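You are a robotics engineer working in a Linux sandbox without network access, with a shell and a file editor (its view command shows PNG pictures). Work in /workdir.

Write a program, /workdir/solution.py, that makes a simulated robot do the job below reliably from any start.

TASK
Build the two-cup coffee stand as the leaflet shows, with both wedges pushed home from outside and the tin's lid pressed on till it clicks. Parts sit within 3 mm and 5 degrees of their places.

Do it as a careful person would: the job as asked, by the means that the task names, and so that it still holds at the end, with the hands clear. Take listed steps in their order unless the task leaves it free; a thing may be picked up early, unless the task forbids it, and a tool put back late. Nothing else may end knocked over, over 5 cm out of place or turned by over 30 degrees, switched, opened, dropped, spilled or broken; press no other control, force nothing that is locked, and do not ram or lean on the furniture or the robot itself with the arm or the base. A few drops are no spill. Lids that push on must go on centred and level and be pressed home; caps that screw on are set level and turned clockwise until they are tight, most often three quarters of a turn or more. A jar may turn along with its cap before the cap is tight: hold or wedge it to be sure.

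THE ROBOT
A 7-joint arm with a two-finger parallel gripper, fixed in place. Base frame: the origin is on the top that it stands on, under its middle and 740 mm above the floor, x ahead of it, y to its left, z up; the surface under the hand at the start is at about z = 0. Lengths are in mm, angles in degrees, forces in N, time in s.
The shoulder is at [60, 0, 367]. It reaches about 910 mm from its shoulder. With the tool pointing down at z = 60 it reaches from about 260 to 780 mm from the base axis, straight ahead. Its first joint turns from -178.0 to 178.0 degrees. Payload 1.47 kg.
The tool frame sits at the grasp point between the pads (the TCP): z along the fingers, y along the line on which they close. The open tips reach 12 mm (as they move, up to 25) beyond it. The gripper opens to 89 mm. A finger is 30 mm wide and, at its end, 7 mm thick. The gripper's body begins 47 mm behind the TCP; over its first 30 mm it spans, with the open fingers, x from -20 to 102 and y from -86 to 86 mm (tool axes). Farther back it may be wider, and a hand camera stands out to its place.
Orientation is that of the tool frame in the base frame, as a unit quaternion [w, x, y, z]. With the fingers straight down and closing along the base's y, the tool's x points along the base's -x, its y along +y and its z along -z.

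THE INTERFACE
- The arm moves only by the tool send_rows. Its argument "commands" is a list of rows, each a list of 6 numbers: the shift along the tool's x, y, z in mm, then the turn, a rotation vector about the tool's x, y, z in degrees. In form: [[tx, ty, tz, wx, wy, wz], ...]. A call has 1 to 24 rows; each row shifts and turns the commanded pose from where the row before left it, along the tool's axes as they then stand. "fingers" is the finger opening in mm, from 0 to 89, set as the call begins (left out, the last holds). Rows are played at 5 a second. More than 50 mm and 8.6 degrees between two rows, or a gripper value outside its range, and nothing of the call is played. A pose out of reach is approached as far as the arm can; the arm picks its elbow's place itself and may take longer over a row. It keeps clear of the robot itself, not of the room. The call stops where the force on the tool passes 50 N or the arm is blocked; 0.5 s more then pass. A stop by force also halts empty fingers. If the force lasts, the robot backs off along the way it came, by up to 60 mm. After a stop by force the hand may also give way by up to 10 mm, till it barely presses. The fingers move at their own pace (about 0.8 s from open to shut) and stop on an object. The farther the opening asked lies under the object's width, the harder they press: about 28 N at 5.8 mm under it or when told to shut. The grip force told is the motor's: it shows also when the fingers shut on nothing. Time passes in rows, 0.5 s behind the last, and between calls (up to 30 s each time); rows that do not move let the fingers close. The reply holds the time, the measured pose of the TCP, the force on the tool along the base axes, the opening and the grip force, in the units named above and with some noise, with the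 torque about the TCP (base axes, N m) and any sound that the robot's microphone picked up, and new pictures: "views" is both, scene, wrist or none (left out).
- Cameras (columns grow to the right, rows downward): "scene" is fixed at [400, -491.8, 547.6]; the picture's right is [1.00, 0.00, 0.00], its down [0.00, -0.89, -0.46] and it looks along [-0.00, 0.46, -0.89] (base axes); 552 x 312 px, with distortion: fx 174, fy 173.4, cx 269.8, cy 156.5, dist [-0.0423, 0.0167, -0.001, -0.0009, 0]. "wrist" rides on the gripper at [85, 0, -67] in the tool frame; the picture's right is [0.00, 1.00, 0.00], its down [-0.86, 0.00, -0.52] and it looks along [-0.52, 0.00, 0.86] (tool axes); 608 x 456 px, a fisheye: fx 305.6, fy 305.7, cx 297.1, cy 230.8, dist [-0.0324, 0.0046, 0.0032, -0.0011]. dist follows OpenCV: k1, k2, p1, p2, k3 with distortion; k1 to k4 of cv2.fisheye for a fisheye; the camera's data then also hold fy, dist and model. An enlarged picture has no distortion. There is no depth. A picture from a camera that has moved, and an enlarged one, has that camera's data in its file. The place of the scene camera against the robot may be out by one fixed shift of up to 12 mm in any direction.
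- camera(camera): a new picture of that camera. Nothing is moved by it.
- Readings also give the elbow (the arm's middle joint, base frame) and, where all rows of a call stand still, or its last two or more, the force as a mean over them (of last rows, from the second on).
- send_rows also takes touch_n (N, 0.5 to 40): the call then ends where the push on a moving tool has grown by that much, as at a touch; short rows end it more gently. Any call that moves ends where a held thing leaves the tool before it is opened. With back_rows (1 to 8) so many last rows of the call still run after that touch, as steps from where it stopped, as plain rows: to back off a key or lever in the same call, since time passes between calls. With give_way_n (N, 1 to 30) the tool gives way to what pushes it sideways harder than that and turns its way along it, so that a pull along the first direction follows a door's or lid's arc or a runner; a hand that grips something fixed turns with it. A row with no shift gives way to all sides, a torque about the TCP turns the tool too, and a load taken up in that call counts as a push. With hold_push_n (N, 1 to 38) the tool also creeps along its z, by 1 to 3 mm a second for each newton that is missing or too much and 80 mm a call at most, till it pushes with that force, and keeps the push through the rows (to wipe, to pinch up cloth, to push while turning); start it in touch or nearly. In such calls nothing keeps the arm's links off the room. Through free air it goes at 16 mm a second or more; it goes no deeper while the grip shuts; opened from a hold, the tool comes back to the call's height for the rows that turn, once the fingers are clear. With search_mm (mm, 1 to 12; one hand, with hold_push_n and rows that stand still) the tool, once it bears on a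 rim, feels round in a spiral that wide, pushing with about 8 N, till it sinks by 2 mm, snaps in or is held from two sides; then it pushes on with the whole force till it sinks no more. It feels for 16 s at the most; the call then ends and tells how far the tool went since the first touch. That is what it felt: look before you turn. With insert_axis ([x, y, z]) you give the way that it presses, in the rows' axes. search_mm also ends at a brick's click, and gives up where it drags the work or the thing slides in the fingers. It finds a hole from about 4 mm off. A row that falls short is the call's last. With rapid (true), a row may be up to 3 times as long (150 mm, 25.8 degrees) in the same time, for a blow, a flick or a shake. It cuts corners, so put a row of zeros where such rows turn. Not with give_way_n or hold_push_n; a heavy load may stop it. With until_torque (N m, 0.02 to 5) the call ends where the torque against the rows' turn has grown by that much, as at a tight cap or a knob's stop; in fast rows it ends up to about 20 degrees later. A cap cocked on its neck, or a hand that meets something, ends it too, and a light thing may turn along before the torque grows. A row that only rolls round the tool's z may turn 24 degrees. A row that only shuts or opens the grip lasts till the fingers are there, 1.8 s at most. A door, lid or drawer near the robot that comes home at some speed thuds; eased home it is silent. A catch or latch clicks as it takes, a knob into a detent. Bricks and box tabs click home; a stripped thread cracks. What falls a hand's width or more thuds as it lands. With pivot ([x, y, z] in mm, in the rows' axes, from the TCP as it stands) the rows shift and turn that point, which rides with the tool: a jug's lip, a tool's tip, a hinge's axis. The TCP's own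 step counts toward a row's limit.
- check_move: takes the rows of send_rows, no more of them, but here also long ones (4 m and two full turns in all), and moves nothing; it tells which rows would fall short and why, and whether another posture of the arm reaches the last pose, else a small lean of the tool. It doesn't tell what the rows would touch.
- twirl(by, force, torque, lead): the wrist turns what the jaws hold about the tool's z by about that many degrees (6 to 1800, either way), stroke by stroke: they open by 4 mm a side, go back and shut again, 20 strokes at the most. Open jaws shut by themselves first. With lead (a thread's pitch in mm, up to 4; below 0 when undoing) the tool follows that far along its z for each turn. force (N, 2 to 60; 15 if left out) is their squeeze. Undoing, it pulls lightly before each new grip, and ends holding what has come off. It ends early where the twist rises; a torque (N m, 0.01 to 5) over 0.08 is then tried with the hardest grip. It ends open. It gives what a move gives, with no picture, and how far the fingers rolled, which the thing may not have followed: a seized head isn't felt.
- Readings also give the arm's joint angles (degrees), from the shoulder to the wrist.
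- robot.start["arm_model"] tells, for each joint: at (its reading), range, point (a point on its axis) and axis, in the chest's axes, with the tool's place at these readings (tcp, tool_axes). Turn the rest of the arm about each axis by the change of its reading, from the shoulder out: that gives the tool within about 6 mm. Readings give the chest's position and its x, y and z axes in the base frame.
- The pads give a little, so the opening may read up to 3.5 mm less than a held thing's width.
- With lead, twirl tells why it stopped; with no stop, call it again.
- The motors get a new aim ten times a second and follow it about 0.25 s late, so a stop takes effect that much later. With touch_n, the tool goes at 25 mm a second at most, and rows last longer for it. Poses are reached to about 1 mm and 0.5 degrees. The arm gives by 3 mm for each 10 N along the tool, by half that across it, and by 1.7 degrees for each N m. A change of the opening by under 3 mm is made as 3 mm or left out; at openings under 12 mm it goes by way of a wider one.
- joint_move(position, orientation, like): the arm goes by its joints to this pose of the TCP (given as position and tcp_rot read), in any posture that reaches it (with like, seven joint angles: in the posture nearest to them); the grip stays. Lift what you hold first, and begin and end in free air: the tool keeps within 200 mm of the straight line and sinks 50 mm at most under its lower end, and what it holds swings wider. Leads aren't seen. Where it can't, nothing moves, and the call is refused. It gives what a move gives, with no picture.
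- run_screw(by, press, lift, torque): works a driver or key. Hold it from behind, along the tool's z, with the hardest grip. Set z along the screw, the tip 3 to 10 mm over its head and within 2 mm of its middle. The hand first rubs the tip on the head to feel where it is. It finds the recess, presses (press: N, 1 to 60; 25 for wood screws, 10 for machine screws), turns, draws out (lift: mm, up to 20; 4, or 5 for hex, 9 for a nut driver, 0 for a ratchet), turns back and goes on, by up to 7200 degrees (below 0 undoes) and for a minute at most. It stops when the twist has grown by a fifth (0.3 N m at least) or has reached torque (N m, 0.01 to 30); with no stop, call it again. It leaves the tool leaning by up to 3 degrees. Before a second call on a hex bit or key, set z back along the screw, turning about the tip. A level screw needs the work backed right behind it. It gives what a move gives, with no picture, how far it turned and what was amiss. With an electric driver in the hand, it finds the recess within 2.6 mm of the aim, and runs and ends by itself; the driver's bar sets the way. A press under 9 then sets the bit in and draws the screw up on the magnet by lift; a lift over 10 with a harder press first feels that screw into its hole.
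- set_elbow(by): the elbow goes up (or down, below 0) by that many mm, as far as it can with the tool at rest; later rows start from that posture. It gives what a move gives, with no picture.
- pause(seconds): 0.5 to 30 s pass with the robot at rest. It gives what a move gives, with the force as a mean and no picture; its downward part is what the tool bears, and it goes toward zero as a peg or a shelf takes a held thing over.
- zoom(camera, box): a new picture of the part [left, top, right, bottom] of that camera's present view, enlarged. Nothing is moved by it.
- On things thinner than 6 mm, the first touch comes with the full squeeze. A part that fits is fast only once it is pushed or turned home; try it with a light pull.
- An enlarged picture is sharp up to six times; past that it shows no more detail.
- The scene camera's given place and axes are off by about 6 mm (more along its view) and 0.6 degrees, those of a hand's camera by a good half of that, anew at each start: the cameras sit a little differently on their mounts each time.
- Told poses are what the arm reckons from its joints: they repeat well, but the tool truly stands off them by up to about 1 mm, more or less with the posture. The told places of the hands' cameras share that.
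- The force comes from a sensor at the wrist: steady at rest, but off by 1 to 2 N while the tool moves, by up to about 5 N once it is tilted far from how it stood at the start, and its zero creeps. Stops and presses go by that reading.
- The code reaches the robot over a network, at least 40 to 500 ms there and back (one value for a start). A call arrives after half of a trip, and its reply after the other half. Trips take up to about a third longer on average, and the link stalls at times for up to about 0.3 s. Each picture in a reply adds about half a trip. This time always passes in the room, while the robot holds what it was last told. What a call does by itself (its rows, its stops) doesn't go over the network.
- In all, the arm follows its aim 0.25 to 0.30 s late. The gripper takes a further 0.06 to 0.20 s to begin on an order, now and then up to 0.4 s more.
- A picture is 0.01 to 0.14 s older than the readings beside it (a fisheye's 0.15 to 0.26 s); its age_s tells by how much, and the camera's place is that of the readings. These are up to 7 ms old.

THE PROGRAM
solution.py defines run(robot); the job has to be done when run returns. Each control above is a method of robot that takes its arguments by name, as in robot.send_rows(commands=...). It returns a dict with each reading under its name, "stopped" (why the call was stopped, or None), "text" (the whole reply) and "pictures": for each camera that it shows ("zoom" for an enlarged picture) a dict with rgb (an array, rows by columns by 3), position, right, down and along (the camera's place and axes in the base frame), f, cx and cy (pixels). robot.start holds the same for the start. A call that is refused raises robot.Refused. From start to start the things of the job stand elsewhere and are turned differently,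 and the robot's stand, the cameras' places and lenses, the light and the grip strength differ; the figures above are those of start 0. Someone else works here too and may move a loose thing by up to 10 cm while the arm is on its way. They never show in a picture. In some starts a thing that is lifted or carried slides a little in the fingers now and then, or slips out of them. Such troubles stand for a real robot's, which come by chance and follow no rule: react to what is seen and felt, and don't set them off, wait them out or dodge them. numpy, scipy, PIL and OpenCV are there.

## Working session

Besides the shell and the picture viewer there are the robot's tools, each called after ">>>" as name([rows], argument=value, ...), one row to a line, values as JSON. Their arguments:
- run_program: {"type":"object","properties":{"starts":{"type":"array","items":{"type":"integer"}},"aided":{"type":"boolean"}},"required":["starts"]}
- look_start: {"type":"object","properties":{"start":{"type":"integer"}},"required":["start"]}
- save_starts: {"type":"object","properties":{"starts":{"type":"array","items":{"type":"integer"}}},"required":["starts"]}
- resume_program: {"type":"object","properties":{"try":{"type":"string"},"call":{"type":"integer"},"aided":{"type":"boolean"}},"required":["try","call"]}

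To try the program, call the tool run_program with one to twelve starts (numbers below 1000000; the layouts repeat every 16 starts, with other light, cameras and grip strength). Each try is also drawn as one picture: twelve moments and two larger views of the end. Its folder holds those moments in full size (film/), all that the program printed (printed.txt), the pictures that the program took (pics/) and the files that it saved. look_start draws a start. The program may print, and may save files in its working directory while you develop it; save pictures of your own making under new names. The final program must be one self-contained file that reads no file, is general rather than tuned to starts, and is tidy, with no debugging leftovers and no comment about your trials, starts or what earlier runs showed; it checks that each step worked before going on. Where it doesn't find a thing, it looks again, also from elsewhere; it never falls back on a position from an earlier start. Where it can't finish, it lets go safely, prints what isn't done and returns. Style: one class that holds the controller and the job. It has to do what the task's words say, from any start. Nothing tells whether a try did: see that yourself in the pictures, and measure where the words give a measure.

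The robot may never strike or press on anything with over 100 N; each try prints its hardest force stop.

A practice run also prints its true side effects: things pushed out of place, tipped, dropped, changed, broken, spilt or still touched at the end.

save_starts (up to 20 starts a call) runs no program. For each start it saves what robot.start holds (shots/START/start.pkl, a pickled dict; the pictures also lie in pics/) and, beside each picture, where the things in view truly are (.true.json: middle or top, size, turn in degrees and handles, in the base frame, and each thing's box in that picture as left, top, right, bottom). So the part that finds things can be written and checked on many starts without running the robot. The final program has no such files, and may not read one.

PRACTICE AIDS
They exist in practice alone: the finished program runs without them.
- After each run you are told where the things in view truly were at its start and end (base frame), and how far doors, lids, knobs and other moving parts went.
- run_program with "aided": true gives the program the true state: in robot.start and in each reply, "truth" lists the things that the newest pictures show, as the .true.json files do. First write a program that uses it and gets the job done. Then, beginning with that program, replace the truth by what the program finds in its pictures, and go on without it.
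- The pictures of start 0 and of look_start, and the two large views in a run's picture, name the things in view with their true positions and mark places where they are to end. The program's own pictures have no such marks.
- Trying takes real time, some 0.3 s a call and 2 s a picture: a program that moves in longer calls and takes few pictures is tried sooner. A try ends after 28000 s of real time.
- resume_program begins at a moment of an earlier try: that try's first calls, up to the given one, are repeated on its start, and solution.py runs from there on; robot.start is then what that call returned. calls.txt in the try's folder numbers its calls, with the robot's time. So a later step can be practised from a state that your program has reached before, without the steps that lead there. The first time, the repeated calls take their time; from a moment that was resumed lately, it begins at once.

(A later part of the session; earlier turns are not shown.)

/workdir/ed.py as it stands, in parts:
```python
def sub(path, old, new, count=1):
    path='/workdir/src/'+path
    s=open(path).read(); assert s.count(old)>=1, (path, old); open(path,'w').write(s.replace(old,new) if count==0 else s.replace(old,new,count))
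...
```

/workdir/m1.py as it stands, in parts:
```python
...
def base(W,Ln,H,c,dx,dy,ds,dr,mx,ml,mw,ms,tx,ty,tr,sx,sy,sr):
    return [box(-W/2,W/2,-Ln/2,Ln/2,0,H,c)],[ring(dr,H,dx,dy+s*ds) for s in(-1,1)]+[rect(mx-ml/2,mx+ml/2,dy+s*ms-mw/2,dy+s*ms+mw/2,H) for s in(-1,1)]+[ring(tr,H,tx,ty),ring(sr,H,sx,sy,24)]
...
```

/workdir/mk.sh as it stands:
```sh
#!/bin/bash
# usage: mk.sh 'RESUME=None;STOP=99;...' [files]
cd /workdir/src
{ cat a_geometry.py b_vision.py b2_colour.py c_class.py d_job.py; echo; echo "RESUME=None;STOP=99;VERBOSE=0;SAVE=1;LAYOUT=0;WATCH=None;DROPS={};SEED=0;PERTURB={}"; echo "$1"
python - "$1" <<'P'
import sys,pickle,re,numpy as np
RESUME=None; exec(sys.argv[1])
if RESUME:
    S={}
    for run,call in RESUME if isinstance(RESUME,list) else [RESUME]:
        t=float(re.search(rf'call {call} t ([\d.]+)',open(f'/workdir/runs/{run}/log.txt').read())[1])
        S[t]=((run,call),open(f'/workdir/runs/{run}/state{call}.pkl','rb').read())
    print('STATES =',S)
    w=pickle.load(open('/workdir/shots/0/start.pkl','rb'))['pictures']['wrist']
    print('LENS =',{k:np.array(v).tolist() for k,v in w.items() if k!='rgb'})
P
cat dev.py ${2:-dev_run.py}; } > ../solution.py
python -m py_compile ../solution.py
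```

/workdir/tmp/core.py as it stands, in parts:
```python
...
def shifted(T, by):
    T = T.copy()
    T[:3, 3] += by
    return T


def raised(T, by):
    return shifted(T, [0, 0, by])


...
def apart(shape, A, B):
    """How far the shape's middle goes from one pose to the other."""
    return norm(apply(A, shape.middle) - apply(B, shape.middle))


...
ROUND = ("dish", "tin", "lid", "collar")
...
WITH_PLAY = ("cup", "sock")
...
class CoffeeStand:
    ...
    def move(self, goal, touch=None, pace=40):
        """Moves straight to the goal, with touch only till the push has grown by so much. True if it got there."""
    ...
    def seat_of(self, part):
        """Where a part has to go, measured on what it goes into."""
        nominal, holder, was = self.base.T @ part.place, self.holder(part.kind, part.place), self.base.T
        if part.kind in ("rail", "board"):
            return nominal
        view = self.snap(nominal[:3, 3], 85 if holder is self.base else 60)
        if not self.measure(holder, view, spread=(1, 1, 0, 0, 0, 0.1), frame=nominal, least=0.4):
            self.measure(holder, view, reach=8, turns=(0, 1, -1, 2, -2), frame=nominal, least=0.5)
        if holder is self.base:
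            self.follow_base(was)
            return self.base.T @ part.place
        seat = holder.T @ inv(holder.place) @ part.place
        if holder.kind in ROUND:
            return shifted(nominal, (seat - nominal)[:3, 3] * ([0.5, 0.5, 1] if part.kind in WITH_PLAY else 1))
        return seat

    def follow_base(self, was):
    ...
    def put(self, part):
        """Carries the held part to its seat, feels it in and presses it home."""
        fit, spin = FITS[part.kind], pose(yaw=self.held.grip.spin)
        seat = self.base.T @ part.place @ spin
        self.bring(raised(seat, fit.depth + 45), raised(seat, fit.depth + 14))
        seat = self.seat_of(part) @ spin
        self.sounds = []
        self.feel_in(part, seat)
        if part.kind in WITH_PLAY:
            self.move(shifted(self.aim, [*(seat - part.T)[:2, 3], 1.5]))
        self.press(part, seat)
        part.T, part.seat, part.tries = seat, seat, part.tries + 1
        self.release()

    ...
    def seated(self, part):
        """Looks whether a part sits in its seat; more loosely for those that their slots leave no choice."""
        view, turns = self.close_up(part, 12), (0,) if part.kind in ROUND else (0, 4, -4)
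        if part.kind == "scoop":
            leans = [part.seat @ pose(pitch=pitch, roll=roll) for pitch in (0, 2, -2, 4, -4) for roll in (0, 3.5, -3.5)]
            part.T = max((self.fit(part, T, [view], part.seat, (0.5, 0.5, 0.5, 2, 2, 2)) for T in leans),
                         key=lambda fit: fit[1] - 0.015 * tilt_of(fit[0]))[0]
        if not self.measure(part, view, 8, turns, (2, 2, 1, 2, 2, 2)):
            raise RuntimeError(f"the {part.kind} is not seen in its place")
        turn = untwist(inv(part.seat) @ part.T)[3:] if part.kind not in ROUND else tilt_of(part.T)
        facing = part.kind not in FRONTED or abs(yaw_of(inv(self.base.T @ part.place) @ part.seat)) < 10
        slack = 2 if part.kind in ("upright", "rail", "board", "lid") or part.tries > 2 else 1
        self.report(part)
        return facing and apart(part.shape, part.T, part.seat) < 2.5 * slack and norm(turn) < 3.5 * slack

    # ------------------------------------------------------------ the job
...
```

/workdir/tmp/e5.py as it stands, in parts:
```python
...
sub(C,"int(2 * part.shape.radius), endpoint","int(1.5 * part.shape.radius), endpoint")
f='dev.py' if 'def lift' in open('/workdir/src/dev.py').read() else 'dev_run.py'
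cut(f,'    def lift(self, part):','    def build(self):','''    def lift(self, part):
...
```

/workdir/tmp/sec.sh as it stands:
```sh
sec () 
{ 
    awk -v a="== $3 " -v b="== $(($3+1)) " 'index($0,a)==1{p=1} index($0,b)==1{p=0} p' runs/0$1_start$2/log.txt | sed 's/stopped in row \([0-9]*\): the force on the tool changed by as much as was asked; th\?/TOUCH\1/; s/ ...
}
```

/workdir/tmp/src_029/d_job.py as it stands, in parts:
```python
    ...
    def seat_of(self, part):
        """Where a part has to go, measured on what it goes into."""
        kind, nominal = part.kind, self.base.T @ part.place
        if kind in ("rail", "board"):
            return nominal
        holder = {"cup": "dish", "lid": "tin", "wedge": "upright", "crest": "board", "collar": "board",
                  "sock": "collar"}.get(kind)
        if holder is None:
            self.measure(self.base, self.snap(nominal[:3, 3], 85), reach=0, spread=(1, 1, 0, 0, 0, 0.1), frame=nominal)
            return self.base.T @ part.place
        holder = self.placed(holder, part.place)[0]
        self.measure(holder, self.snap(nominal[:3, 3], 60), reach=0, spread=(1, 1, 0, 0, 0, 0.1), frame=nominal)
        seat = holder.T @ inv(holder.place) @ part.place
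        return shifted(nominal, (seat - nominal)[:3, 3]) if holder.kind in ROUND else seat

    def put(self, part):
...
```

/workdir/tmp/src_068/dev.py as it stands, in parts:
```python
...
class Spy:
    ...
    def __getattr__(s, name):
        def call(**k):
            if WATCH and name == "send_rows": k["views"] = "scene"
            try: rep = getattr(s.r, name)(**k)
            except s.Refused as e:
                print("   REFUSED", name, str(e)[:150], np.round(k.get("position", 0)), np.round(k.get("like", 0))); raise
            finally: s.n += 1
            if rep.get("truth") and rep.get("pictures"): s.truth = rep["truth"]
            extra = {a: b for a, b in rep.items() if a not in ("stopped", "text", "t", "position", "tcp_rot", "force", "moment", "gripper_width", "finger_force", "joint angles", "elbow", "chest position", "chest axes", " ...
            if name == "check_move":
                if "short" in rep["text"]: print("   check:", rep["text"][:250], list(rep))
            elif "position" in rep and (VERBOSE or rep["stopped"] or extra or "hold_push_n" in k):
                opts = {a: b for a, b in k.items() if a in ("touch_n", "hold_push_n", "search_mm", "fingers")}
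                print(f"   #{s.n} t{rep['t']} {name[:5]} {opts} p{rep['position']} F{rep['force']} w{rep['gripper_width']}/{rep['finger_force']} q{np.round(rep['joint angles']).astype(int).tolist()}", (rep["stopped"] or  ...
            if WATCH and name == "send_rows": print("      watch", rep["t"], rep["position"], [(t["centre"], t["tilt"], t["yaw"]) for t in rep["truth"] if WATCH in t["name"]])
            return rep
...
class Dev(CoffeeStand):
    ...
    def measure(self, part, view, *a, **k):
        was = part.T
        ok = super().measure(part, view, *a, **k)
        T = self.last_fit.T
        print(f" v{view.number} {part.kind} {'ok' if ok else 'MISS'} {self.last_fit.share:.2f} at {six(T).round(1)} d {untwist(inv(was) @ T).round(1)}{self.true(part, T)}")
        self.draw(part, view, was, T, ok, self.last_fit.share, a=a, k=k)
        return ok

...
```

View /workdir/tmp/a.png

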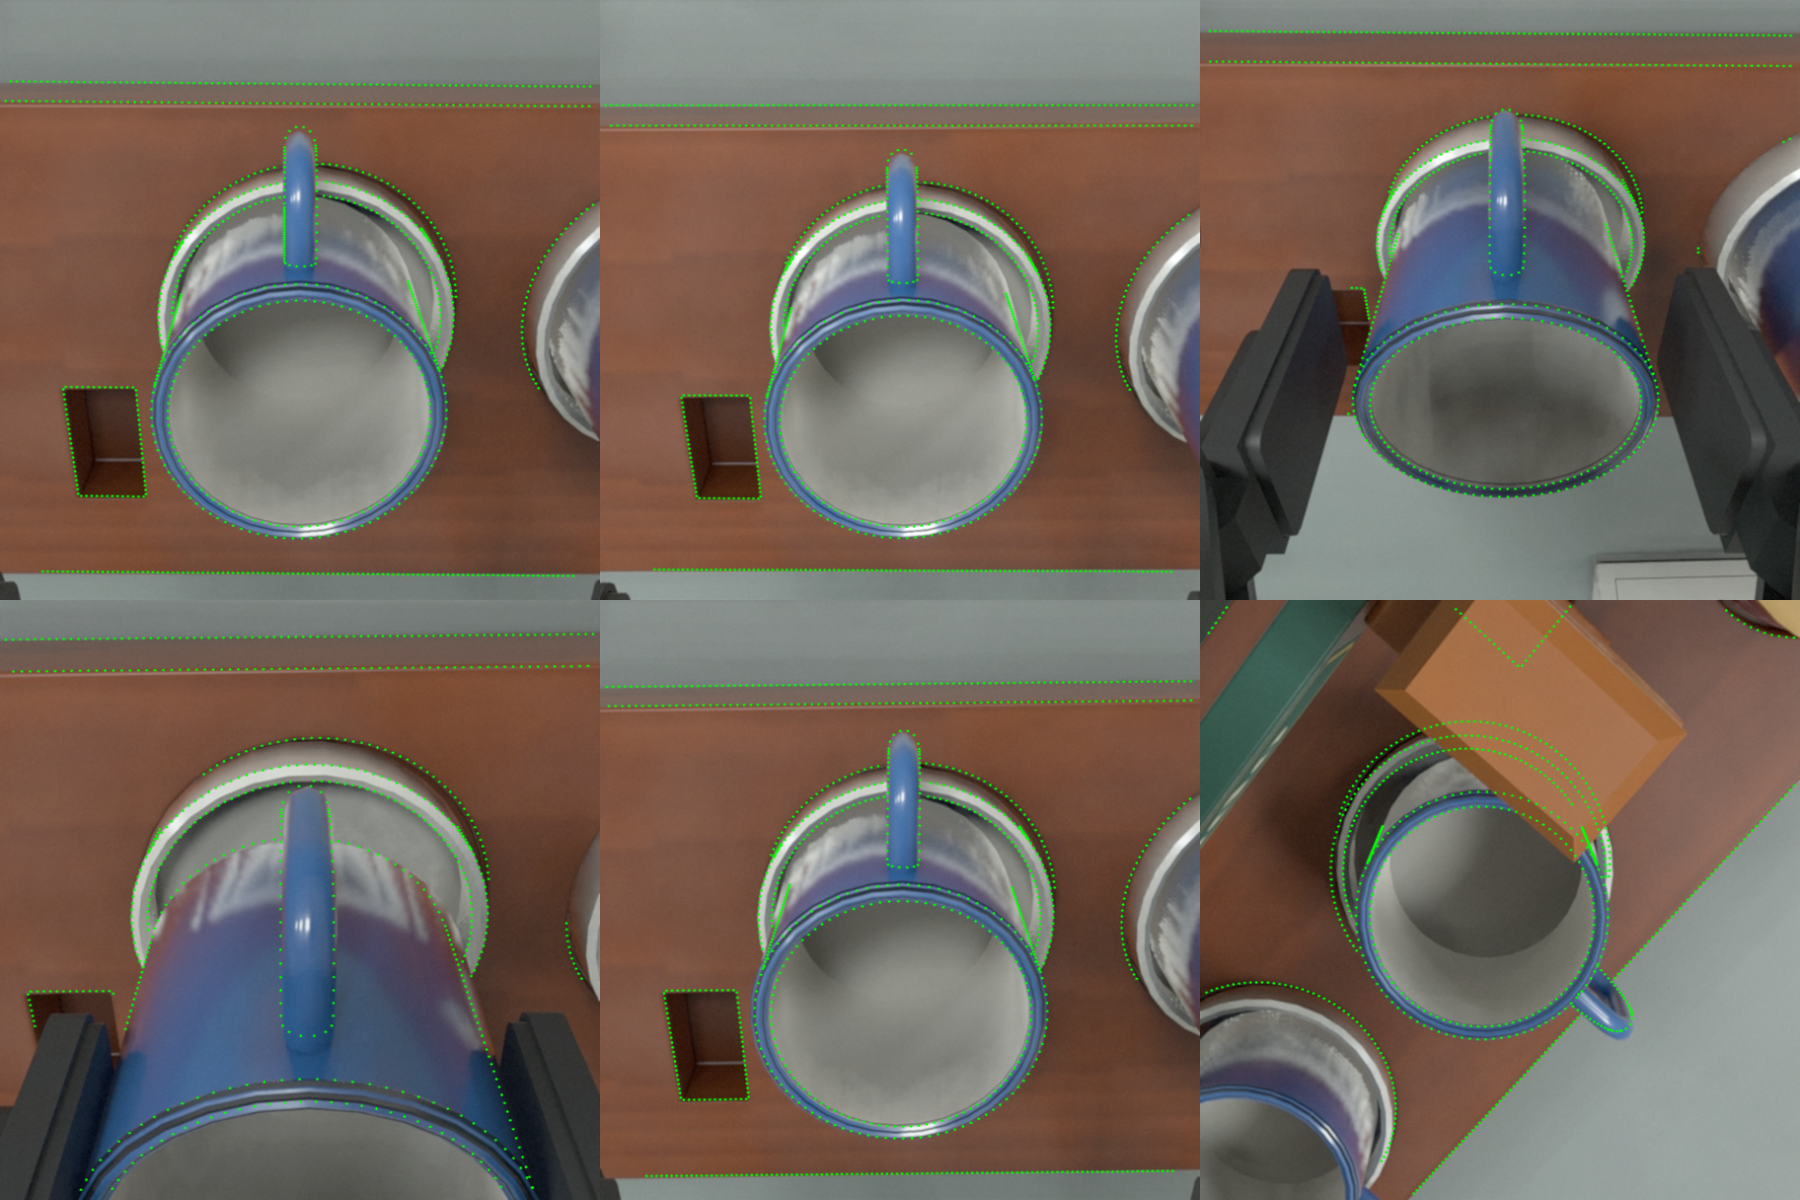

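```bash
cd /workdir; cp -r src tmp/src_072; python - <<'E'
from ed import *
sub(D,'''        """Where a part has to go, measured on what it goes into."""
        nominal, holder, was = self.base.T @ part.place, self.holder(part.kind, part.place), self.base.T
''','''        """Where a part has to go, measured on what it goes into; a cup, loose in its dish, goes by the base."""
        nominal, was = self.base.T @ part.place, self.base.T
        holder = self.base if part.kind == "cup" else self.holder(part.kind, part.place)
''')
sub(D,'''        if holder.kind in ROUND:
            return shifted(nominal, (seat - nominal)[:3, 3] * ([0.5, 0.5, 1] if part.kind in WITH_PLAY else 1))
        return seat
''','''        return shifted(nominal, (seat - nominal)[:3, 3]) if holder.kind in ROUND else seat
''')
sub(D,'''        """Carries the held part to its seat, feels it in and presses it home."""
''','''        """Carries the held part to its seat, feels it in, centres it if it has play there, and presses it home."""
''')
sub(D,'''            self.move(shifted(self.aim, [*(seat - part.T)[:2, 3], 1.5]))
''','''            self.move(raised(self.aim, 1.5))
            seat = self.seat_of(part) @ spin
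            self.move(shifted(self.aim, (seat - part.T)[:3, 3] * [1, 1, 0]), touch=6)
''')
sub(D,'''        if not self.measure(part, view, 8, turns, (2, 2, 1, 2, 2, 2)):
''','''        elif part.kind == "cup":
            part.seat = self.seat_of(part)
        if not self.measure(part, view, 8, turns, (2, 2, 1, 2, 2, 2)):
''')
sub(D,'''        return facing and apart(part.shape, part.T, part.seat) < 2.5 * slack and norm(turn) < 3.5 * slack
''','''        near = apart(part.shape, part.T, part.seat) < (2.2 if part.kind == "cup" else 2.5) * slack
        return facing and near and norm(turn) < 3.5 * slack
''')
sub('src/dev.py','''"truth", "mean force",''','''"truth", "mean force", "stops so far",''')
E
head -12 ed.py; grep -n "stops so far" src/dev.py | wc -l; ./mk.sh 'VERBOSE=0;SAVE=1'
```

```text
def sub(path, old, new, count=1):
    path='/workdir/src/'+path
    s=open(path).read(); assert s.count(old)>=1, (path, old); open(path,'w').write(s.replace(old,new) if count==0 else s.replace(old,new,count))
def cut(path, start, end, new):
    path='/workdir/src/'+path
    s=open(path).read(); i=s.index(start); j=s.index(end,i) if end else len(s); open(path,'w').write(s[:i]+new+s[j:])
A,B,B2,C,D='a_geometry.py','b_vision.py','b2_colour.py','c_class.py','d_job.py'
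0Traceback (most recent call last):
  File "<stdin>", line 30, in <module>
  File "/workdir/ed.py", line 3, in sub
    s=open(path).read(); assert s.count(old)>=1, (path, old); open(path,'w').write(s.replace(old,new) if count==0 else s.replace(old,new,count))
      ~~~~^^^^^^
FileNotFoundError: [Errno 2] No such file or directory: '/workdir/src/src/dev.py'
```

>>> run_program(starts=[88,53], aided=true)

```text
start 88: the program ran to its end; ended at 1413 s after 895 calls; force stops 0; side effects: none; picture: runs/074_start88/film.png
truly, at the start (base frame, mm): drip dish middle [291.0, -500.0, 8.0], turned -86.0 degrees; enamel cup middle [141.0, -500.0, 29.0], turned -102.0 degrees; stand upright middle [440.0, 195.0, 116.0], turned -90.0 degrees; locking wedge middle [189.0, -60.0, 12.0], turned -67.0 degrees; brass collar middle [203.0, -713.0, 11.0], turned -114.0 degrees; flannel coffee sock middle [433.0, -542.0, 72.0], turned -90.0 degrees; drip dish middle [317.0, -592.0, 8.0], turned -86.0 degrees; enamel cup middle [127.0, -603.0, 29.0], turned -98.0 degrees; stand upright middle [440.0, 130.0, 116.0], turned -90.0 degrees; locking wedge middle [192.0, -181.0, 12.0], turned 76.0 degrees; brass collar middle [323.0, -685.0, 11.0], turned -112.0 degrees; flannel coffee sock middle [433.0, -628.0, 72.0], turned -90.0 degrees; name rail middle [375.0, 95.0, 36.0], turned -90.0 degrees; stand top board middle [255.0, 139.0, 7.0], turned -100.0 degrees; painted crest middle [445.0, 55.0, 42.0], turned -90.0 degrees; wooden coffee scoop middle [448.0, -17.0, 62.0], turned -90.0 degrees
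truly, at the end (base frame, mm): stand upright middle [337.0, -115.0, 120.0], turned -90.0 degrees; locking wedge middle [328.0, -314.0, 215.0], turned 89.0 degrees; brass collar middle [297.0, -260.0, 200.0], turned 4.0 degrees; flannel coffee sock middle [271.0, -172.0, 173.0], turned -90.0 degrees; drip dish middle [297.0, -261.0, 32.0], turned -86.0 degrees; enamel cup middle [285.0, -261.0, 57.0], turned -89.0 degrees; stand upright middle [337.0, -315.0, 120.0], turned -91.0 degrees; locking wedge middle [328.0, -116.0, 215.0], turned -90.0 degrees; brass collar middle [297.0, -171.0, 200.0], turned 8.0 degrees; flannel coffee sock middle [271.0, -261.0, 173.0], turned -90.0 degrees; name rail middle [353.0, -215.0, 164.0], turned -90.0 degrees; stand top board middle [312.0, -215.0, 195.0], turned -90.0 degrees; painted crest middle [351.0, -216.0, 220.0], turned -90.0 degrees; wooden coffee scoop middle [357.0, -377.0, 66.0], turned -90.0 degrees; small coffee tin middle [291.0, -377.0, 51.0], turned -65.0 degrees; coffee tin lid middle [291.0, -377.0, 90.0], turned -123.0 degrees
trouble 434 the upright does not go home

start 53: the program ran to its end; ended at 1675 s after 1279 calls; force stops 0; side effects: none; picture: runs/074_start53/film.png
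truly, at the start (base frame, mm): drip dish middle [314.0, -381.0, 8.0], turned -102.0 degrees; enamel cup middle [172.0, -382.0, 29.0], turned -75.0 degrees; stand upright middle [440.0, 295.0, 116.0], turned -90.0 degrees; locking wedge middle [181.0, -31.0, 12.0], turned -86.0 degrees; brass collar middle [229.0, -626.0, 11.0], turned -103.0 degrees; flannel coffee sock middle [433.0, -442.0, 72.0], turned -90.0 degrees; drip dish middle [279.0, -478.0, 8.0], turned -88.0 degrees; enamel cup middle [129.0, -475.0, 29.0], turned -102.0 degrees; stand upright middle [440.0, 230.0, 116.0], turned -90.0 degrees; locking wedge middle [219.0, -174.0, 12.0], turned 89.0 degrees; brass collar middle [330.0, -613.0, 11.0], turned -111.0 degrees; flannel coffee sock middle [433.0, -528.0, 72.0], turned -90.0 degrees; name rail middle [375.0, 195.0, 36.0], turned -90.0 degrees; stand top board middle [217.0, 198.0, 7.0], turned -115.0 degrees; painted crest middle [445.0, 155.0, 42.0], turned -90.0 degrees; wooden coffee scoop middle [448.0, 83.0, 62.0], turned -90.0 degrees
truly, at the end (base frame, mm): enamel cup middle [285.0, -70.0, 57.0], turned -90.0 degrees; stand upright middle [337.0, -15.0, 120.0], turned -90.0 degrees; locking wedge middle [328.0, -214.0, 215.0], turned 90.0 degrees; brass collar middle [298.0, -160.0, 200.0], turned -74.0 degrees; flannel coffee sock middle [269.0, -70.0, 173.0], turned -90.0 degrees; drip dish middle [297.0, -160.0, 32.0], turned -61.0 degrees; enamel cup middle [285.0, -159.0, 57.0], turned -89.0 degrees; stand upright middle [337.0, -215.0, 120.0], turned -90.0 degrees; locking wedge middle [328.0, -16.0, 215.0], turned -90.0 degrees; brass collar middle [297.0, -70.0, 200.0], turned -50.0 degrees; flannel coffee sock middle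 [271.0, -160.0, 173.0], turned -90.0 degrees; name rail middle [353.0, -115.0, 164.0], turned -90.0 degrees; stand top board middle [313.0, -115.0, 195.0], turned -90.0 degrees; painted crest middle [351.0, -115.0, 220.0], turned -90.0 degrees; wooden coffee scoop middle [359.0, -279.0, 66.0], turned -92.0 degrees; small coffee tin middle [292.0, -277.0, 51.0], turned -71.0 degrees
trouble 394 the scoop does not go in
trouble 459 the scoop does not go in
trouble 524 the scoop does not go in
trouble 589 the scoop does not go in
trouble 654 the scoop does not go in
gave up scoop the scoop does not go in
trouble 961 the board slipped out of the fingers
```

```bash
cd /workdir; source tmp/sec.sh; sec 74 53 6 120 220
```

```text
== 6 scoop: call 292 t 405.3 cpu 66
 grip scoop #0 lean 0 yaw 90 spin 0 room 24.5
 v67 scoop ok 0.75 at [443.9 83.3 5. -1.8 0. 0. ] d [ 1.1 -3.2 0. 0. -0. -1.8] TRUE[ 0.6 -0.2 -0.5] y2 t0/0
 v68 scoop ok 0.73 at [444.5 82.5 5. -1.7 0. 0. ] d [ 0.6 -0.8 -0. 0. 0. 0. ] TRUE[ 0.1 0.6 -0.5] y2 t0/0
 v69 held scoop 0.81 0.87 at [ 355.4 -277.6 75. 0.1 0. 0.4] d [ 1.8 -1.6 0.3 0.2 0. 0.4] TRUE[-0.9 2. -2.5] y0 t0/0
 v70 base ok 0.81 at [ 315.3 -149.4 27.8 -0. 0. 0. ] d [ 0. 0.4 0. 0. 0. -0. ]
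 #315 t440.2 {'touch_n': 4} p[357.6, -273.7, 112.8] F[0.3, -0.6, 0.2] w16.8/20.7 TOUCH13 
 before press [ 0.08 -0.75 0.51 0.24 -0.29 -0.15]
 #316 t441.6 {'touch_n': 6} p[357.8, -273.9, 112.7] F[0.1, -0.2, 0.5] w16.8/21.1 TOUCH4 
 after press [-0.01 -0.94 0.42 0.08 -0.13 -0.15]
 v71 scoop ok 0.82 at [ 355. -277. 10. 0.3 1.1 2.9] d [-0.2 -1.5 0.2 -0.8 0.1 -0. ] TRUE[-1.6 0.9 -1.3] y0 t4/3
 SEATED scoop [-0.2 -1.5 0.2 2.9 1.1 0.3] nominal [-0.22 -1.54 0.2 ] []
 grip scoop #0 lean 0 yaw 90 spin 0 room 16.6
 v72 scoop ok 0.79 at [ 354.1 -277.8 10. -2.3 1.1 2.9] d [-0.8 -0.8 0. 0. -0.1 -2.6] TRUE[-0.6 1.9 -1.3] y2 t4/3
 v73 scoop ok 0.95 at [ 354.9 -278. 10. -2.6 1.1 2.9] d [ 0.7 -0.2 0. 0. -0. -0.3] TRUE[-1.3 2.1 -1.3] y3 t4/3
 v74 held scoop 0.78 0.78 at [ 355.4 -275.6 72.7 -0.1 0.1 0.1] d [0.2 0.2 0.4 0.2 0. 0. ] TRUE[-1. 1.7 -1.2] y0 t1/0
 v75 base ok 0.81 at [ 315.3 -149.4 27.8 -0. 0. 0. ] d [ 0. -0. 0. 0. 0. 0.]
 #343 t471.6 {'touch_n': 4} p[358.6, -275.0, 133.2] F[0.2, -0.5, 0.0] w16.8/20.8 TOUCH3 
 #346 t474.8 {'touch_n': 4} p[358.0, -275.8, 133.3] F[0.0, -0.5, -0.4] w16.8/20.7 TOUCH4 
 #349 t477.9 {'touch_n': 4} p[359.5, -275.5, 133.0] F[0.1, -0.3, 0.4] w16.8/21.1 TOUCH3 
 #352 t481.1 {'touch_n': 4} p[358.1, -275.0, 132.9] F[0.1, -0.6, 0.1] w16.8/21.3 TOUCH3 
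 #355 t484.3 {'touch_n': 4} p[358.1, -275.1, 133.2] F[-0.1, -0.1, 0.2] w16.8/20.6 TOUCH3 
 #358 t487.4 {'touch_n': 4} p[357.4, -275.6, 133.0] F[-0.1, -0.2, 0.2] w16.8/20.4 TOUCH3 
 #361 t490.6 {'touch_n': 4} p[357.3, -275.4, 132.9] F[-0.2, 0.1, 1.2] w16.8/21.2 TOUCH3 
 #364 t493.7 {'touch_n': 4} p[359.0, -276.2, 132.9] F[-0.2, -0.4, 0.7] w16.8/20.8 TOUCH3 
 #367 t496.9 {'touch_n': 4} p[359.9, -275.6, 132.9] F[-0.3, -0.2, 0.2] w16.8/20.8 TOUCH3 
 #370 t500.0 {'touch_n': 4} p[359.2, -274.4, 133.1] F[-0.3, -0.7, 0.1] w16.8/21.1 TOUCH3 
 #373 t503.1 {'touch_n': 4} p[359.4, -274.6, 132.8] F[-0.1, -0.6, 0.3] w16.8/20.9 TOUCH3 
 #376 t506.4 {'touch_n': 4} p[357.9, -274.0, 132.8] F[0.2, -0.6, 0.3] w16.8/20.9 TOUCH3 
 #379 t509.6 {'touch_n': 4} p[358.1, -274.3, 132.7] F[-0.2, -0.4, 0.4] w16.8/20.5 TOUCH3 
 #382 t512.8 {'touch_n': 4} p[357.0, -275.0, 132.6] F[0.0, -0.7, 0.3] w16.8/21.1 TOUCH3 
 #385 t516.0 {'touch_n': 4} p[356.7, -276.5, 132.9] F[0.1, -0.6, 0.6] w16.8/20.6 TOUCH3 
 #388 t519.3 {'touch_n': 4} p[357.6, -276.8, 132.5] F[0.0, -0.2, 0.2] w16.8/20.5 TOUCH4 
 #391 t522.5 {'touch_n': 4} p[358.0, -277.6, 132.6] F[-0.3, 0.3, 1.6] w16.8/21.2 TOUCH4 
 #394 t525.7 {'touch_n': 4} p[358.7, -277.0, 132.6] F[0.1, -0.1, 0.3] w16.8/20.8 TOUCH3 
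TROUBLE 394 525.7 the scoop does not go in
 v76 base ok 0.89 at [ 314.9 -145.9 27.8 0.2 0. 0. ] d [-0.5 3.6 0. 0. 0. 0.3]
 v77 held scoop 0.76 0.90 at [ 354.9 -267.9 74.3 0.2 0.1 2.7] d [ 0.5 -1.1 -0.2 0. 0. 2.5] TRUE[-0.5 1.6 -1.7] y1 t2/3
 v78 base ok 0.55 at [ 314.3 -145.2 27.8 0.2 0. 0. ] d [-0.6 0.6 0. 0. 0. -0. ]
 #408 t543.6 {'touch_n': 4} p[357.6, -270.7, 132.8] F[-0.3, 0.2, 0.5] w16.8/20.7 TOUCH3 
 #411 t546.7 {'touch_n': 4} p[358.0, -270.1, 132.6] F[-0.4, -0.2, 0.6] w16.8/20.9 TOUCH3 
 #414 t549.9 {'touch_n': 4} p[358.4, -270.1, 132.5] F[0.1, -0.2, 0.4] w16.8/20.6 TOUCH3 
 #417 t553.1 {'touch_n': 4} p[358.4, -270.2, 132.7] F[-0.1, -0.2, 0.2] w16.8/20.9 TOUCH3 
 #420 t556.1 {'touch_n': 4} p[357.7, -269.8, 132.5] F[-0.1, -0.3, 0.6] w16.8/20.9 TOUCH2 
 #423 t559.3 {'touch_n': 4} p[356.8, -270.0, 132.2] F[-0.1, -0.2, 0.5] w16.8/21.4 TOUCH4 
 #426 t562.5 {'touch_n': 4} p[357.1, -270.4, 132.3] F[-0.2, -0.4, 0.5] w16.8/20.7 TOUCH3 
 #429 t565.6 {'touch_n': 4} p[357.4, -271.2, 132.3] F[-0.3, -0.7, 0.5] w16.8/20.7 TOUCH3 
 #432 t568.8 {'touch_n': 4} p[358.0, -270.6, 132.1] F[-0.1, -0.5, 0.3] w16.8/21.4 TOUCH3 
 #435 t571.9 {'touch_n': 4} p[358.6, -269.8, 132.2] F[-0.5, -0.3, 0.6] w16.8/20.7 TOUCH3 
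 #438 t575.0 {'touch_n': 4} p[358.6, -269.0, 132.3] F[-0.1, -0.2, 0.4] w16.8/20.6 TOUCH3 
 #441 t578.2 {'touch_n': 4} p[357.0, -268.7, 132.2] F[-0.1, -0.4, -0.1] w16.8/20.9 TOUCH3 
 #444 t581.3 {'touch_n': 4} p[356.4, -269.8, 132.2] F[-0.1, -0.3, 0.7] w16.8/20.9 TOUCH3 
 #447 t584.5 {'touch_n': 4} p[356.8, -270.0, 132.0] F[-0.1, -0.2, 0.2] w16.8/20.5 TOUCH3 
 #450 t587.7 {'touch_n': 4} p[355.8, -271.1, 131.9] F[-0.4, -0.2, 0.4] w16.8/21.1 TOUCH4 
 #453 t590.9 {'touch_n': 4} p[357.0, -270.8, 131.8] F[-0.2, -0.3, 0.6] w16.8/20.1 TOUCH3 
 #456 t594.0 {'touch_n': 4} p[357.5, -272.4, 132.1] F[-0.3, -0.7, 0.8] w16.8/21.1 TOUCH3 
 #459 t597.2 {'touch_n': 4} p[358.6, -271.8, 131.8] F[-0.5, 0.2, 0.5] w16.8/20.3 TOUCH3 
TROUBLE 459 597.2 the scoop does not go in
 v79 base ok 0.86 at [ 314.5 -144.8 27.8 0.4 0. 0. ] d [0.2 0.5 0. 0. 0. 0.2]
 v80 held scoop 0.78 0.93 at [ 354.4 -268. 73.2 0.1 0.1 1.3] d [-0.7 -0.4 -0. -0. 0. 1.3] TRUE[-1. 0.3 -1.7] y1 t1/1
 v81 base ok 0.51 at [ 314.1 -146.2 27.8 0.2 0. 0. ] d [-0.1 -1. -0. 0. 0. -0. ]
 #473 t615.4 {'touch_n': 4} p[359.0, -271.6, 131.9] F[0.0, -0.3, 1.0] w16.8/21.3 TOUCH3 
 #476 t618.6 {'touch_n': 4} p[358.0, -271.6, 131.7] F[-0.3, -0.3, 0.4] w16.8/20.5 TOUCH3 
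 #479 t621.6 {'touch_n': 4} p[358.2, -271.4, 131.7] F[0.3, -0.2, 0.5] w16.8/21.0 TOUCH3 
 #482 t624.8 {'touch_n': 4} p[358.3, -271.5, 131.8] F[0.1, -0.1, 0.4] w16.8/21.1 TOUCH3 
 #485 t628.1 {'touch_n': 4} p[358.2, -271.1, 131.6] F[0.1, 0.1, 0.5] w16.8/21.0 TOUCH3 
 #488 t631.3 {'touch_n': 4} p[357.1, -271.3, 131.7] F[-0.1, -0.2, 0.4] w16.8/21.4 TOUCH3 
 #491 t634.5 {'touch_n': 4} p[357.6, -272.1, 131.4] F[-0.3, 0.0, 0.4] w16.8/20.5 TOUCH3 
 #494 t637.6 {'touch_n': 4} p[357.6, -272.2, 131.4] F[0.0, -0.3, 0.0] w16.8/21.1 TOUCH3 
 #497 t640.8 {'touch_n': 4} p[358.7, -271.8, 131.4] F[0.1, -0.2, 0.6] w16.8/20.7 TOUCH3 
 #500 t643.9 {'touch_n': 4} p[359.6, -271.2, 131.6] F[0.1, -0.2, 0.5] w16.8/21.4 TOUCH3 
 #503 t647.1 {'touch_n': 4} p[358.1, -270.2, 131.5] F[0.3, -0.4, 0.5] w16.8/20.8 TOUCH3 
 #506 t650.3 {'touch_n': 4} p[357.9, -270.3, 131.3] F[0.1, -0.1, 0.7] w16.8/20.5 TOUCH3 
 #509 t653.5 {'touch_n': 4} p[357.2, -270.6, 131.2] F[0.0, 0.0, -0.1] w16.8/20.9 TOUCH4 
 #512 t656.6 {'touch_n': 4} p[356.6, -270.6, 131.4] F[-0.2, -0.1, 0.6] w16.8/21.1 TOUCH3 
 #515 t659.8 {'touch_n': 4} p[356.5, -272.2, 131.1] F[-0.3, -0.1, -0.2] w16.8/20.4 TOUCH3 
 #518 t662.8 {'touch_n': 4} p[357.3, -273.2, 131.2] F[0.2, -0.4, 0.6] w16.8/20.3 TOUCH3 
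 #521 t665.9 {'touch_n': 4} p[358.2, -273.2, 131.1] F[-0.1, -0.4, 0.3] w16.8/21.3 TOUCH3 
 #524 t669.1 {'touch_n': 4} p[359.1, -272.5, 131.1] F[0.5, -0.4, 0.0] w16.8/21.0 TOUCH3 
TROUBLE 524 669.1 the scoop does not go in
 v82 base ok 0.91 at [ 314.3 -146.1 27.8 0.1 0. 0. ] d [ 0.2 0.1 0. 0. 0. -0.1]
 v83 held scoop 0.77 0.90 at [ 354.5 -270. 74.2 0.1 0.2 1.5] d [ 0.3 -1.1 -0. -0. 0. 1.3] TRUE[-1.2 1.5 -1.7] y1 t1/2
 v84 base ok 0.48 at [ 313.9 -146.1 27.8 0.2 0. 0. ] d [-0.2 0.2 0. 0. 0. -0. ]
 #538 t687.4 {'touch_n': 4} p[357.7, -270.4, 131.2] F[0.0, -0.3, 0.4] w16.8/21.5 TOUCH3 
 #541 t690.4 {'touch_n': 4} p[357.3, -270.6, 131.0] F[-0.3, -0.2, 0.6] w16.8/20.4 TOUCH3 
 #544 t693.6 {'touch_n': 4} p[357.5, -270.5, 130.9] F[0.0, 0.0, 0.0] w16.8/20.9 TOUCH3 
 #547 t696.8 {'touch_n': 4} p[357.2, -270.5, 130.9] F[-0.2, -0.3, 0.8] w16.8/21.4 TOUCH3 
 #550 t700.0 {'touch_n': 4} p[357.2, -269.8, 130.9] F[-0.5, 0.0, 0.7] w16.8/21.6 TOUCH3 
 #553 t703.1 {'touch_n': 4} p[356.3, -270.2, 130.9] F[0.0, -0.3, 0.3] w16.8/21.0 TOUCH3 
 #556 t706.3 {'touch_n': 4} p[356.2, -270.8, 130.8] F[-0.4, -0.2, 0.7] w16.8/20.8 TOUCH3 
 #559 t709.5 {'touch_n': 4} p[357.8, -271.5, 130.7] F[0.5, -0.4, 0.4] w16.8/20.8 TOUCH3 
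 #562 t712.7 {'touch_n': 4} p[358.5, -270.6, 130.6] F[0.2, -0.3, 0.7] w16.8/20.9 TOUCH3 
 #565 t715.8 {'touch_n': 4} p[358.9, -269.5, 130.8] F[0.5, -0.3, 0.7] w16.8/20.7 TOUCH3 
 #568 t719.1 {'touch_n': 4} p[358.0, -269.2, 130.6] F[0.0, 0.0, 0.8] w16.8/20.9 TOUCH4 
 #571 t722.3 {'touch_n': 4} p[356.5, -268.9, 130.7] F[-0.1, -0.4, 0.3] w16.8/21.3 TOUCH3 
 #574 t725.4 {'touch_n': 4} p[356.6, -269.3, 130.6] F[-0.1, -0.1, 0.2] w16.8/20.9 TOUCH3 
 #577 t728.6 {'touch_n': 4} p[356.1, -269.8, 130.5] F[0.1, -0.4, 0.3] w16.8/20.2 TOUCH3 
 #580 t731.7 {'touch_n': 4} p[356.4, -271.1, 130.5] F[-0.1, -0.4, 0.3] w16.8/20.7 TOUCH3 
 #583 t734.9 {'touch_n': 4} p[356.8, -271.9, 130.7] F[0.1, -0.4, -0.1] w16.8/21.2 TOUCH3 
 #586 t738.1 {'touch_n': 4} p[357.8, -271.5, 130.4] F[0.3, -0.1, 0.3] w16.8/20.8 TOUCH3 
 #589 t741.2 {'touch_n': 4} p[358.2, -271.4, 130.3] F[0.0, -0.3, 0.1] w16.8/21.4 TOUCH3 
TROUBLE 589 741.2 the scoop does not go in
 v85 base ok 0.91 at [ 314. -146.5 27.8 0.2 0. 0. ] d [ 0.1 -0.5 0. 0. 0. 0. ]
 v86 held scoop 0.78 0.90 at [ 353.7 -269.7 74.2 0.4 0.1 1.6] d [ 0.1 -0.9 -0. -0. -0. 1.5] TRUE[-0.4 1.3 -2.6] y1 t1/2
 v87 base ok 0.48 at [ 313.9 -146.4 27.8 0.1 0. 0. ] d [ 0. -0.3 0. 0. 0. -0. ]
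 #603 t759.2 {'touch_n': 4} p[357.3, -270.2, 130.3] F[-0.6, -0.1, 0.5] w16.8/21.0 TOUCH3 
 #606 t762.2 {'touch_n': 4} p[357.2, -270.5, 130.3] F[-0.4, -0.2, 0.2] w16.8/20.8 TOUCH3 
 #609 t765.2 {'touch_n': 4} p[357.6, -270.0, 130.3] F[-0.3, -0.4, 0.0] w16.8/20.8 TOUCH3 
 #612 t768.2 {'touch_n': 4} p[357.1, -270.5, 130.3] F[-0.3, -0.2, 0.3] w16.8/20.7 TOUCH3 
 #615 t771.2 {'touch_n': 4} p[356.5, -269.4, 130.1] F[0.0, -0.4, 0.4] w16.8/21.2 TOUCH3 
 #618 t774.3 {'touch_n': 4} p[357.1, -270.9, 129.8] F[-0.2, -0.4, 0.1] w16.8/20.7 TOUCH3 
 #621 t777.4 {'touch_n': 4} p[357.1, -271.0, 130.1] F[-0.1, 0.0, 0.6] w16.8/21.1 TOUCH3 
 #624 t780.4 {'touch_n': 4} p[357.0, -271.1, 129.8] F[-0.3, -0.3, 0.4] w16.8/20.2 TOUCH3 
 #627 t783.6 {'touch_n': 4} p[358.0, -271.0, 129.8] F[-0.1, -0.4, 0.7] w16.8/20.6 TOUCH3 
 #630 t786.7 {'touch_n': 4} p[358.4, -269.7, 129.9] F[0.1, -0.4, 0.6] w16.8/20.7 TOUCH3 
 #633 t789.8 {'touch_n': 4} p[358.3, -269.1, 129.9] F[0.1, -0.2, 0.1] w16.8/20.5 TOUCH3 
 #636 t793.1 {'touch_n': 4} p[357.1, -268.7, 129.7] F[0.1, -0.3, 0.2] w16.8/21.3 TOUCH4 
 #639 t796.2 {'touch_n': 4} p[356.2, -269.4, 129.5] F[0.1, -0.3, 0.6] w16.8/21.1 TOUCH3 
 #642 t799.3 {'touch_n': 4} p[355.6, -269.8, 129.8] F[0.0, -0.3, 0.3] w16.8/20.8 TOUCH3 
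 #645 t802.4 {'touch_n': 4} p[355.6, -270.6, 129.7] F[0.1, -0.4, 0.3] w16.8/20.9 TOUCH3 
```

```bash
cd /workdir; grep -n "scoop" src/*.py | head -60; cat tmp/sec.sh
```

```text
src/a_geometry.py:279:    "scoop": solid([lathe((3.5, 0), (5, 2.5), (5, 81), sides=24),
src/a_geometry.py:317:                        ("scoop", pose(70, -112, -7)), ("crest", pose(70, -40, 12.5)),
src/a_geometry.py:329:    ("scoop", pose(40, -126, -18)), ("lid", pose(-24, -126, 48)),
src/a_geometry.py:344:SPINS = {**dict.fromkeys((*ROUND, "scoop"), range(0, 360, 30)), **dict.fromkeys(("rail", "crest"), (0, 180)),
src/a_geometry.py:346:FRONTED = ("scoop", "sock")
src/a_geometry.py:354:    "scoop": (18, 14, 0, 6, 68),
src/a_geometry.py:413:    "scoop": (pinches((3.1, 0, 97), 16, (19,), (90, -90))
src/b2_colour.py:22:COLOURS = {"dish": "white", "cup": "blue", "tin": "red", "scoop": "yellow", "lid": "yellow", "upright": "orange",
src/d_job.py:447:        if part.kind == "scoop":
src/d_job.py:583:            self.review("scoop", "lid", "crest", "sock")
src/dev.py:8:         "sock": "flannel coffee sock", "rail": "name rail", "board": "stand top board", "crest": "painted crest", "scoop": "wooden coffee scoop"}
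src/dev_aided.py:21:            T[2, 3] = {"scoop": 5, "upright": 22.5, "rail": 12, "crest": 24.5, "sock": 110}.get(kind, 0)
src/dev_run.py:37:            elif kind == "review": self.review("scoop", "lid", "crest", "sock")
src/dev_run.py:43:                    if kind not in ("scoop", "crest", "sock", "lid", "rail", "cup", "wedge", "collar"): self.withdraw(); raise
src/dev_x1.py:10:    part = [t for t in d.things if t.kind == "scoop"][0]
src/dev_x1.py:15:    WATCH = "scoop"
src/dev_x2.py:8:    for part in [t for t in d.things if t.kind in ("sock", "scoop", "crest")][::-1]:
sec () 
{ 
    awk -v a="== $3 " -v b="== $(($3+1)) " 'index($0,a)==1{p=1} index($0,b)==1{p=0} p' runs/0$1_start$2/log.txt | sed 's/stopped in row \([0-9]*\): the force on the tool changed by as much as was asked; th\?/TOUCH\1/; s/ q\[[^]]*\]//; s/ | t: .*//; s/  */ /g; s/send_ //' | grep -v "^Trying again" | cut -c1-${5:-170} | head -${4:-30}
}
```

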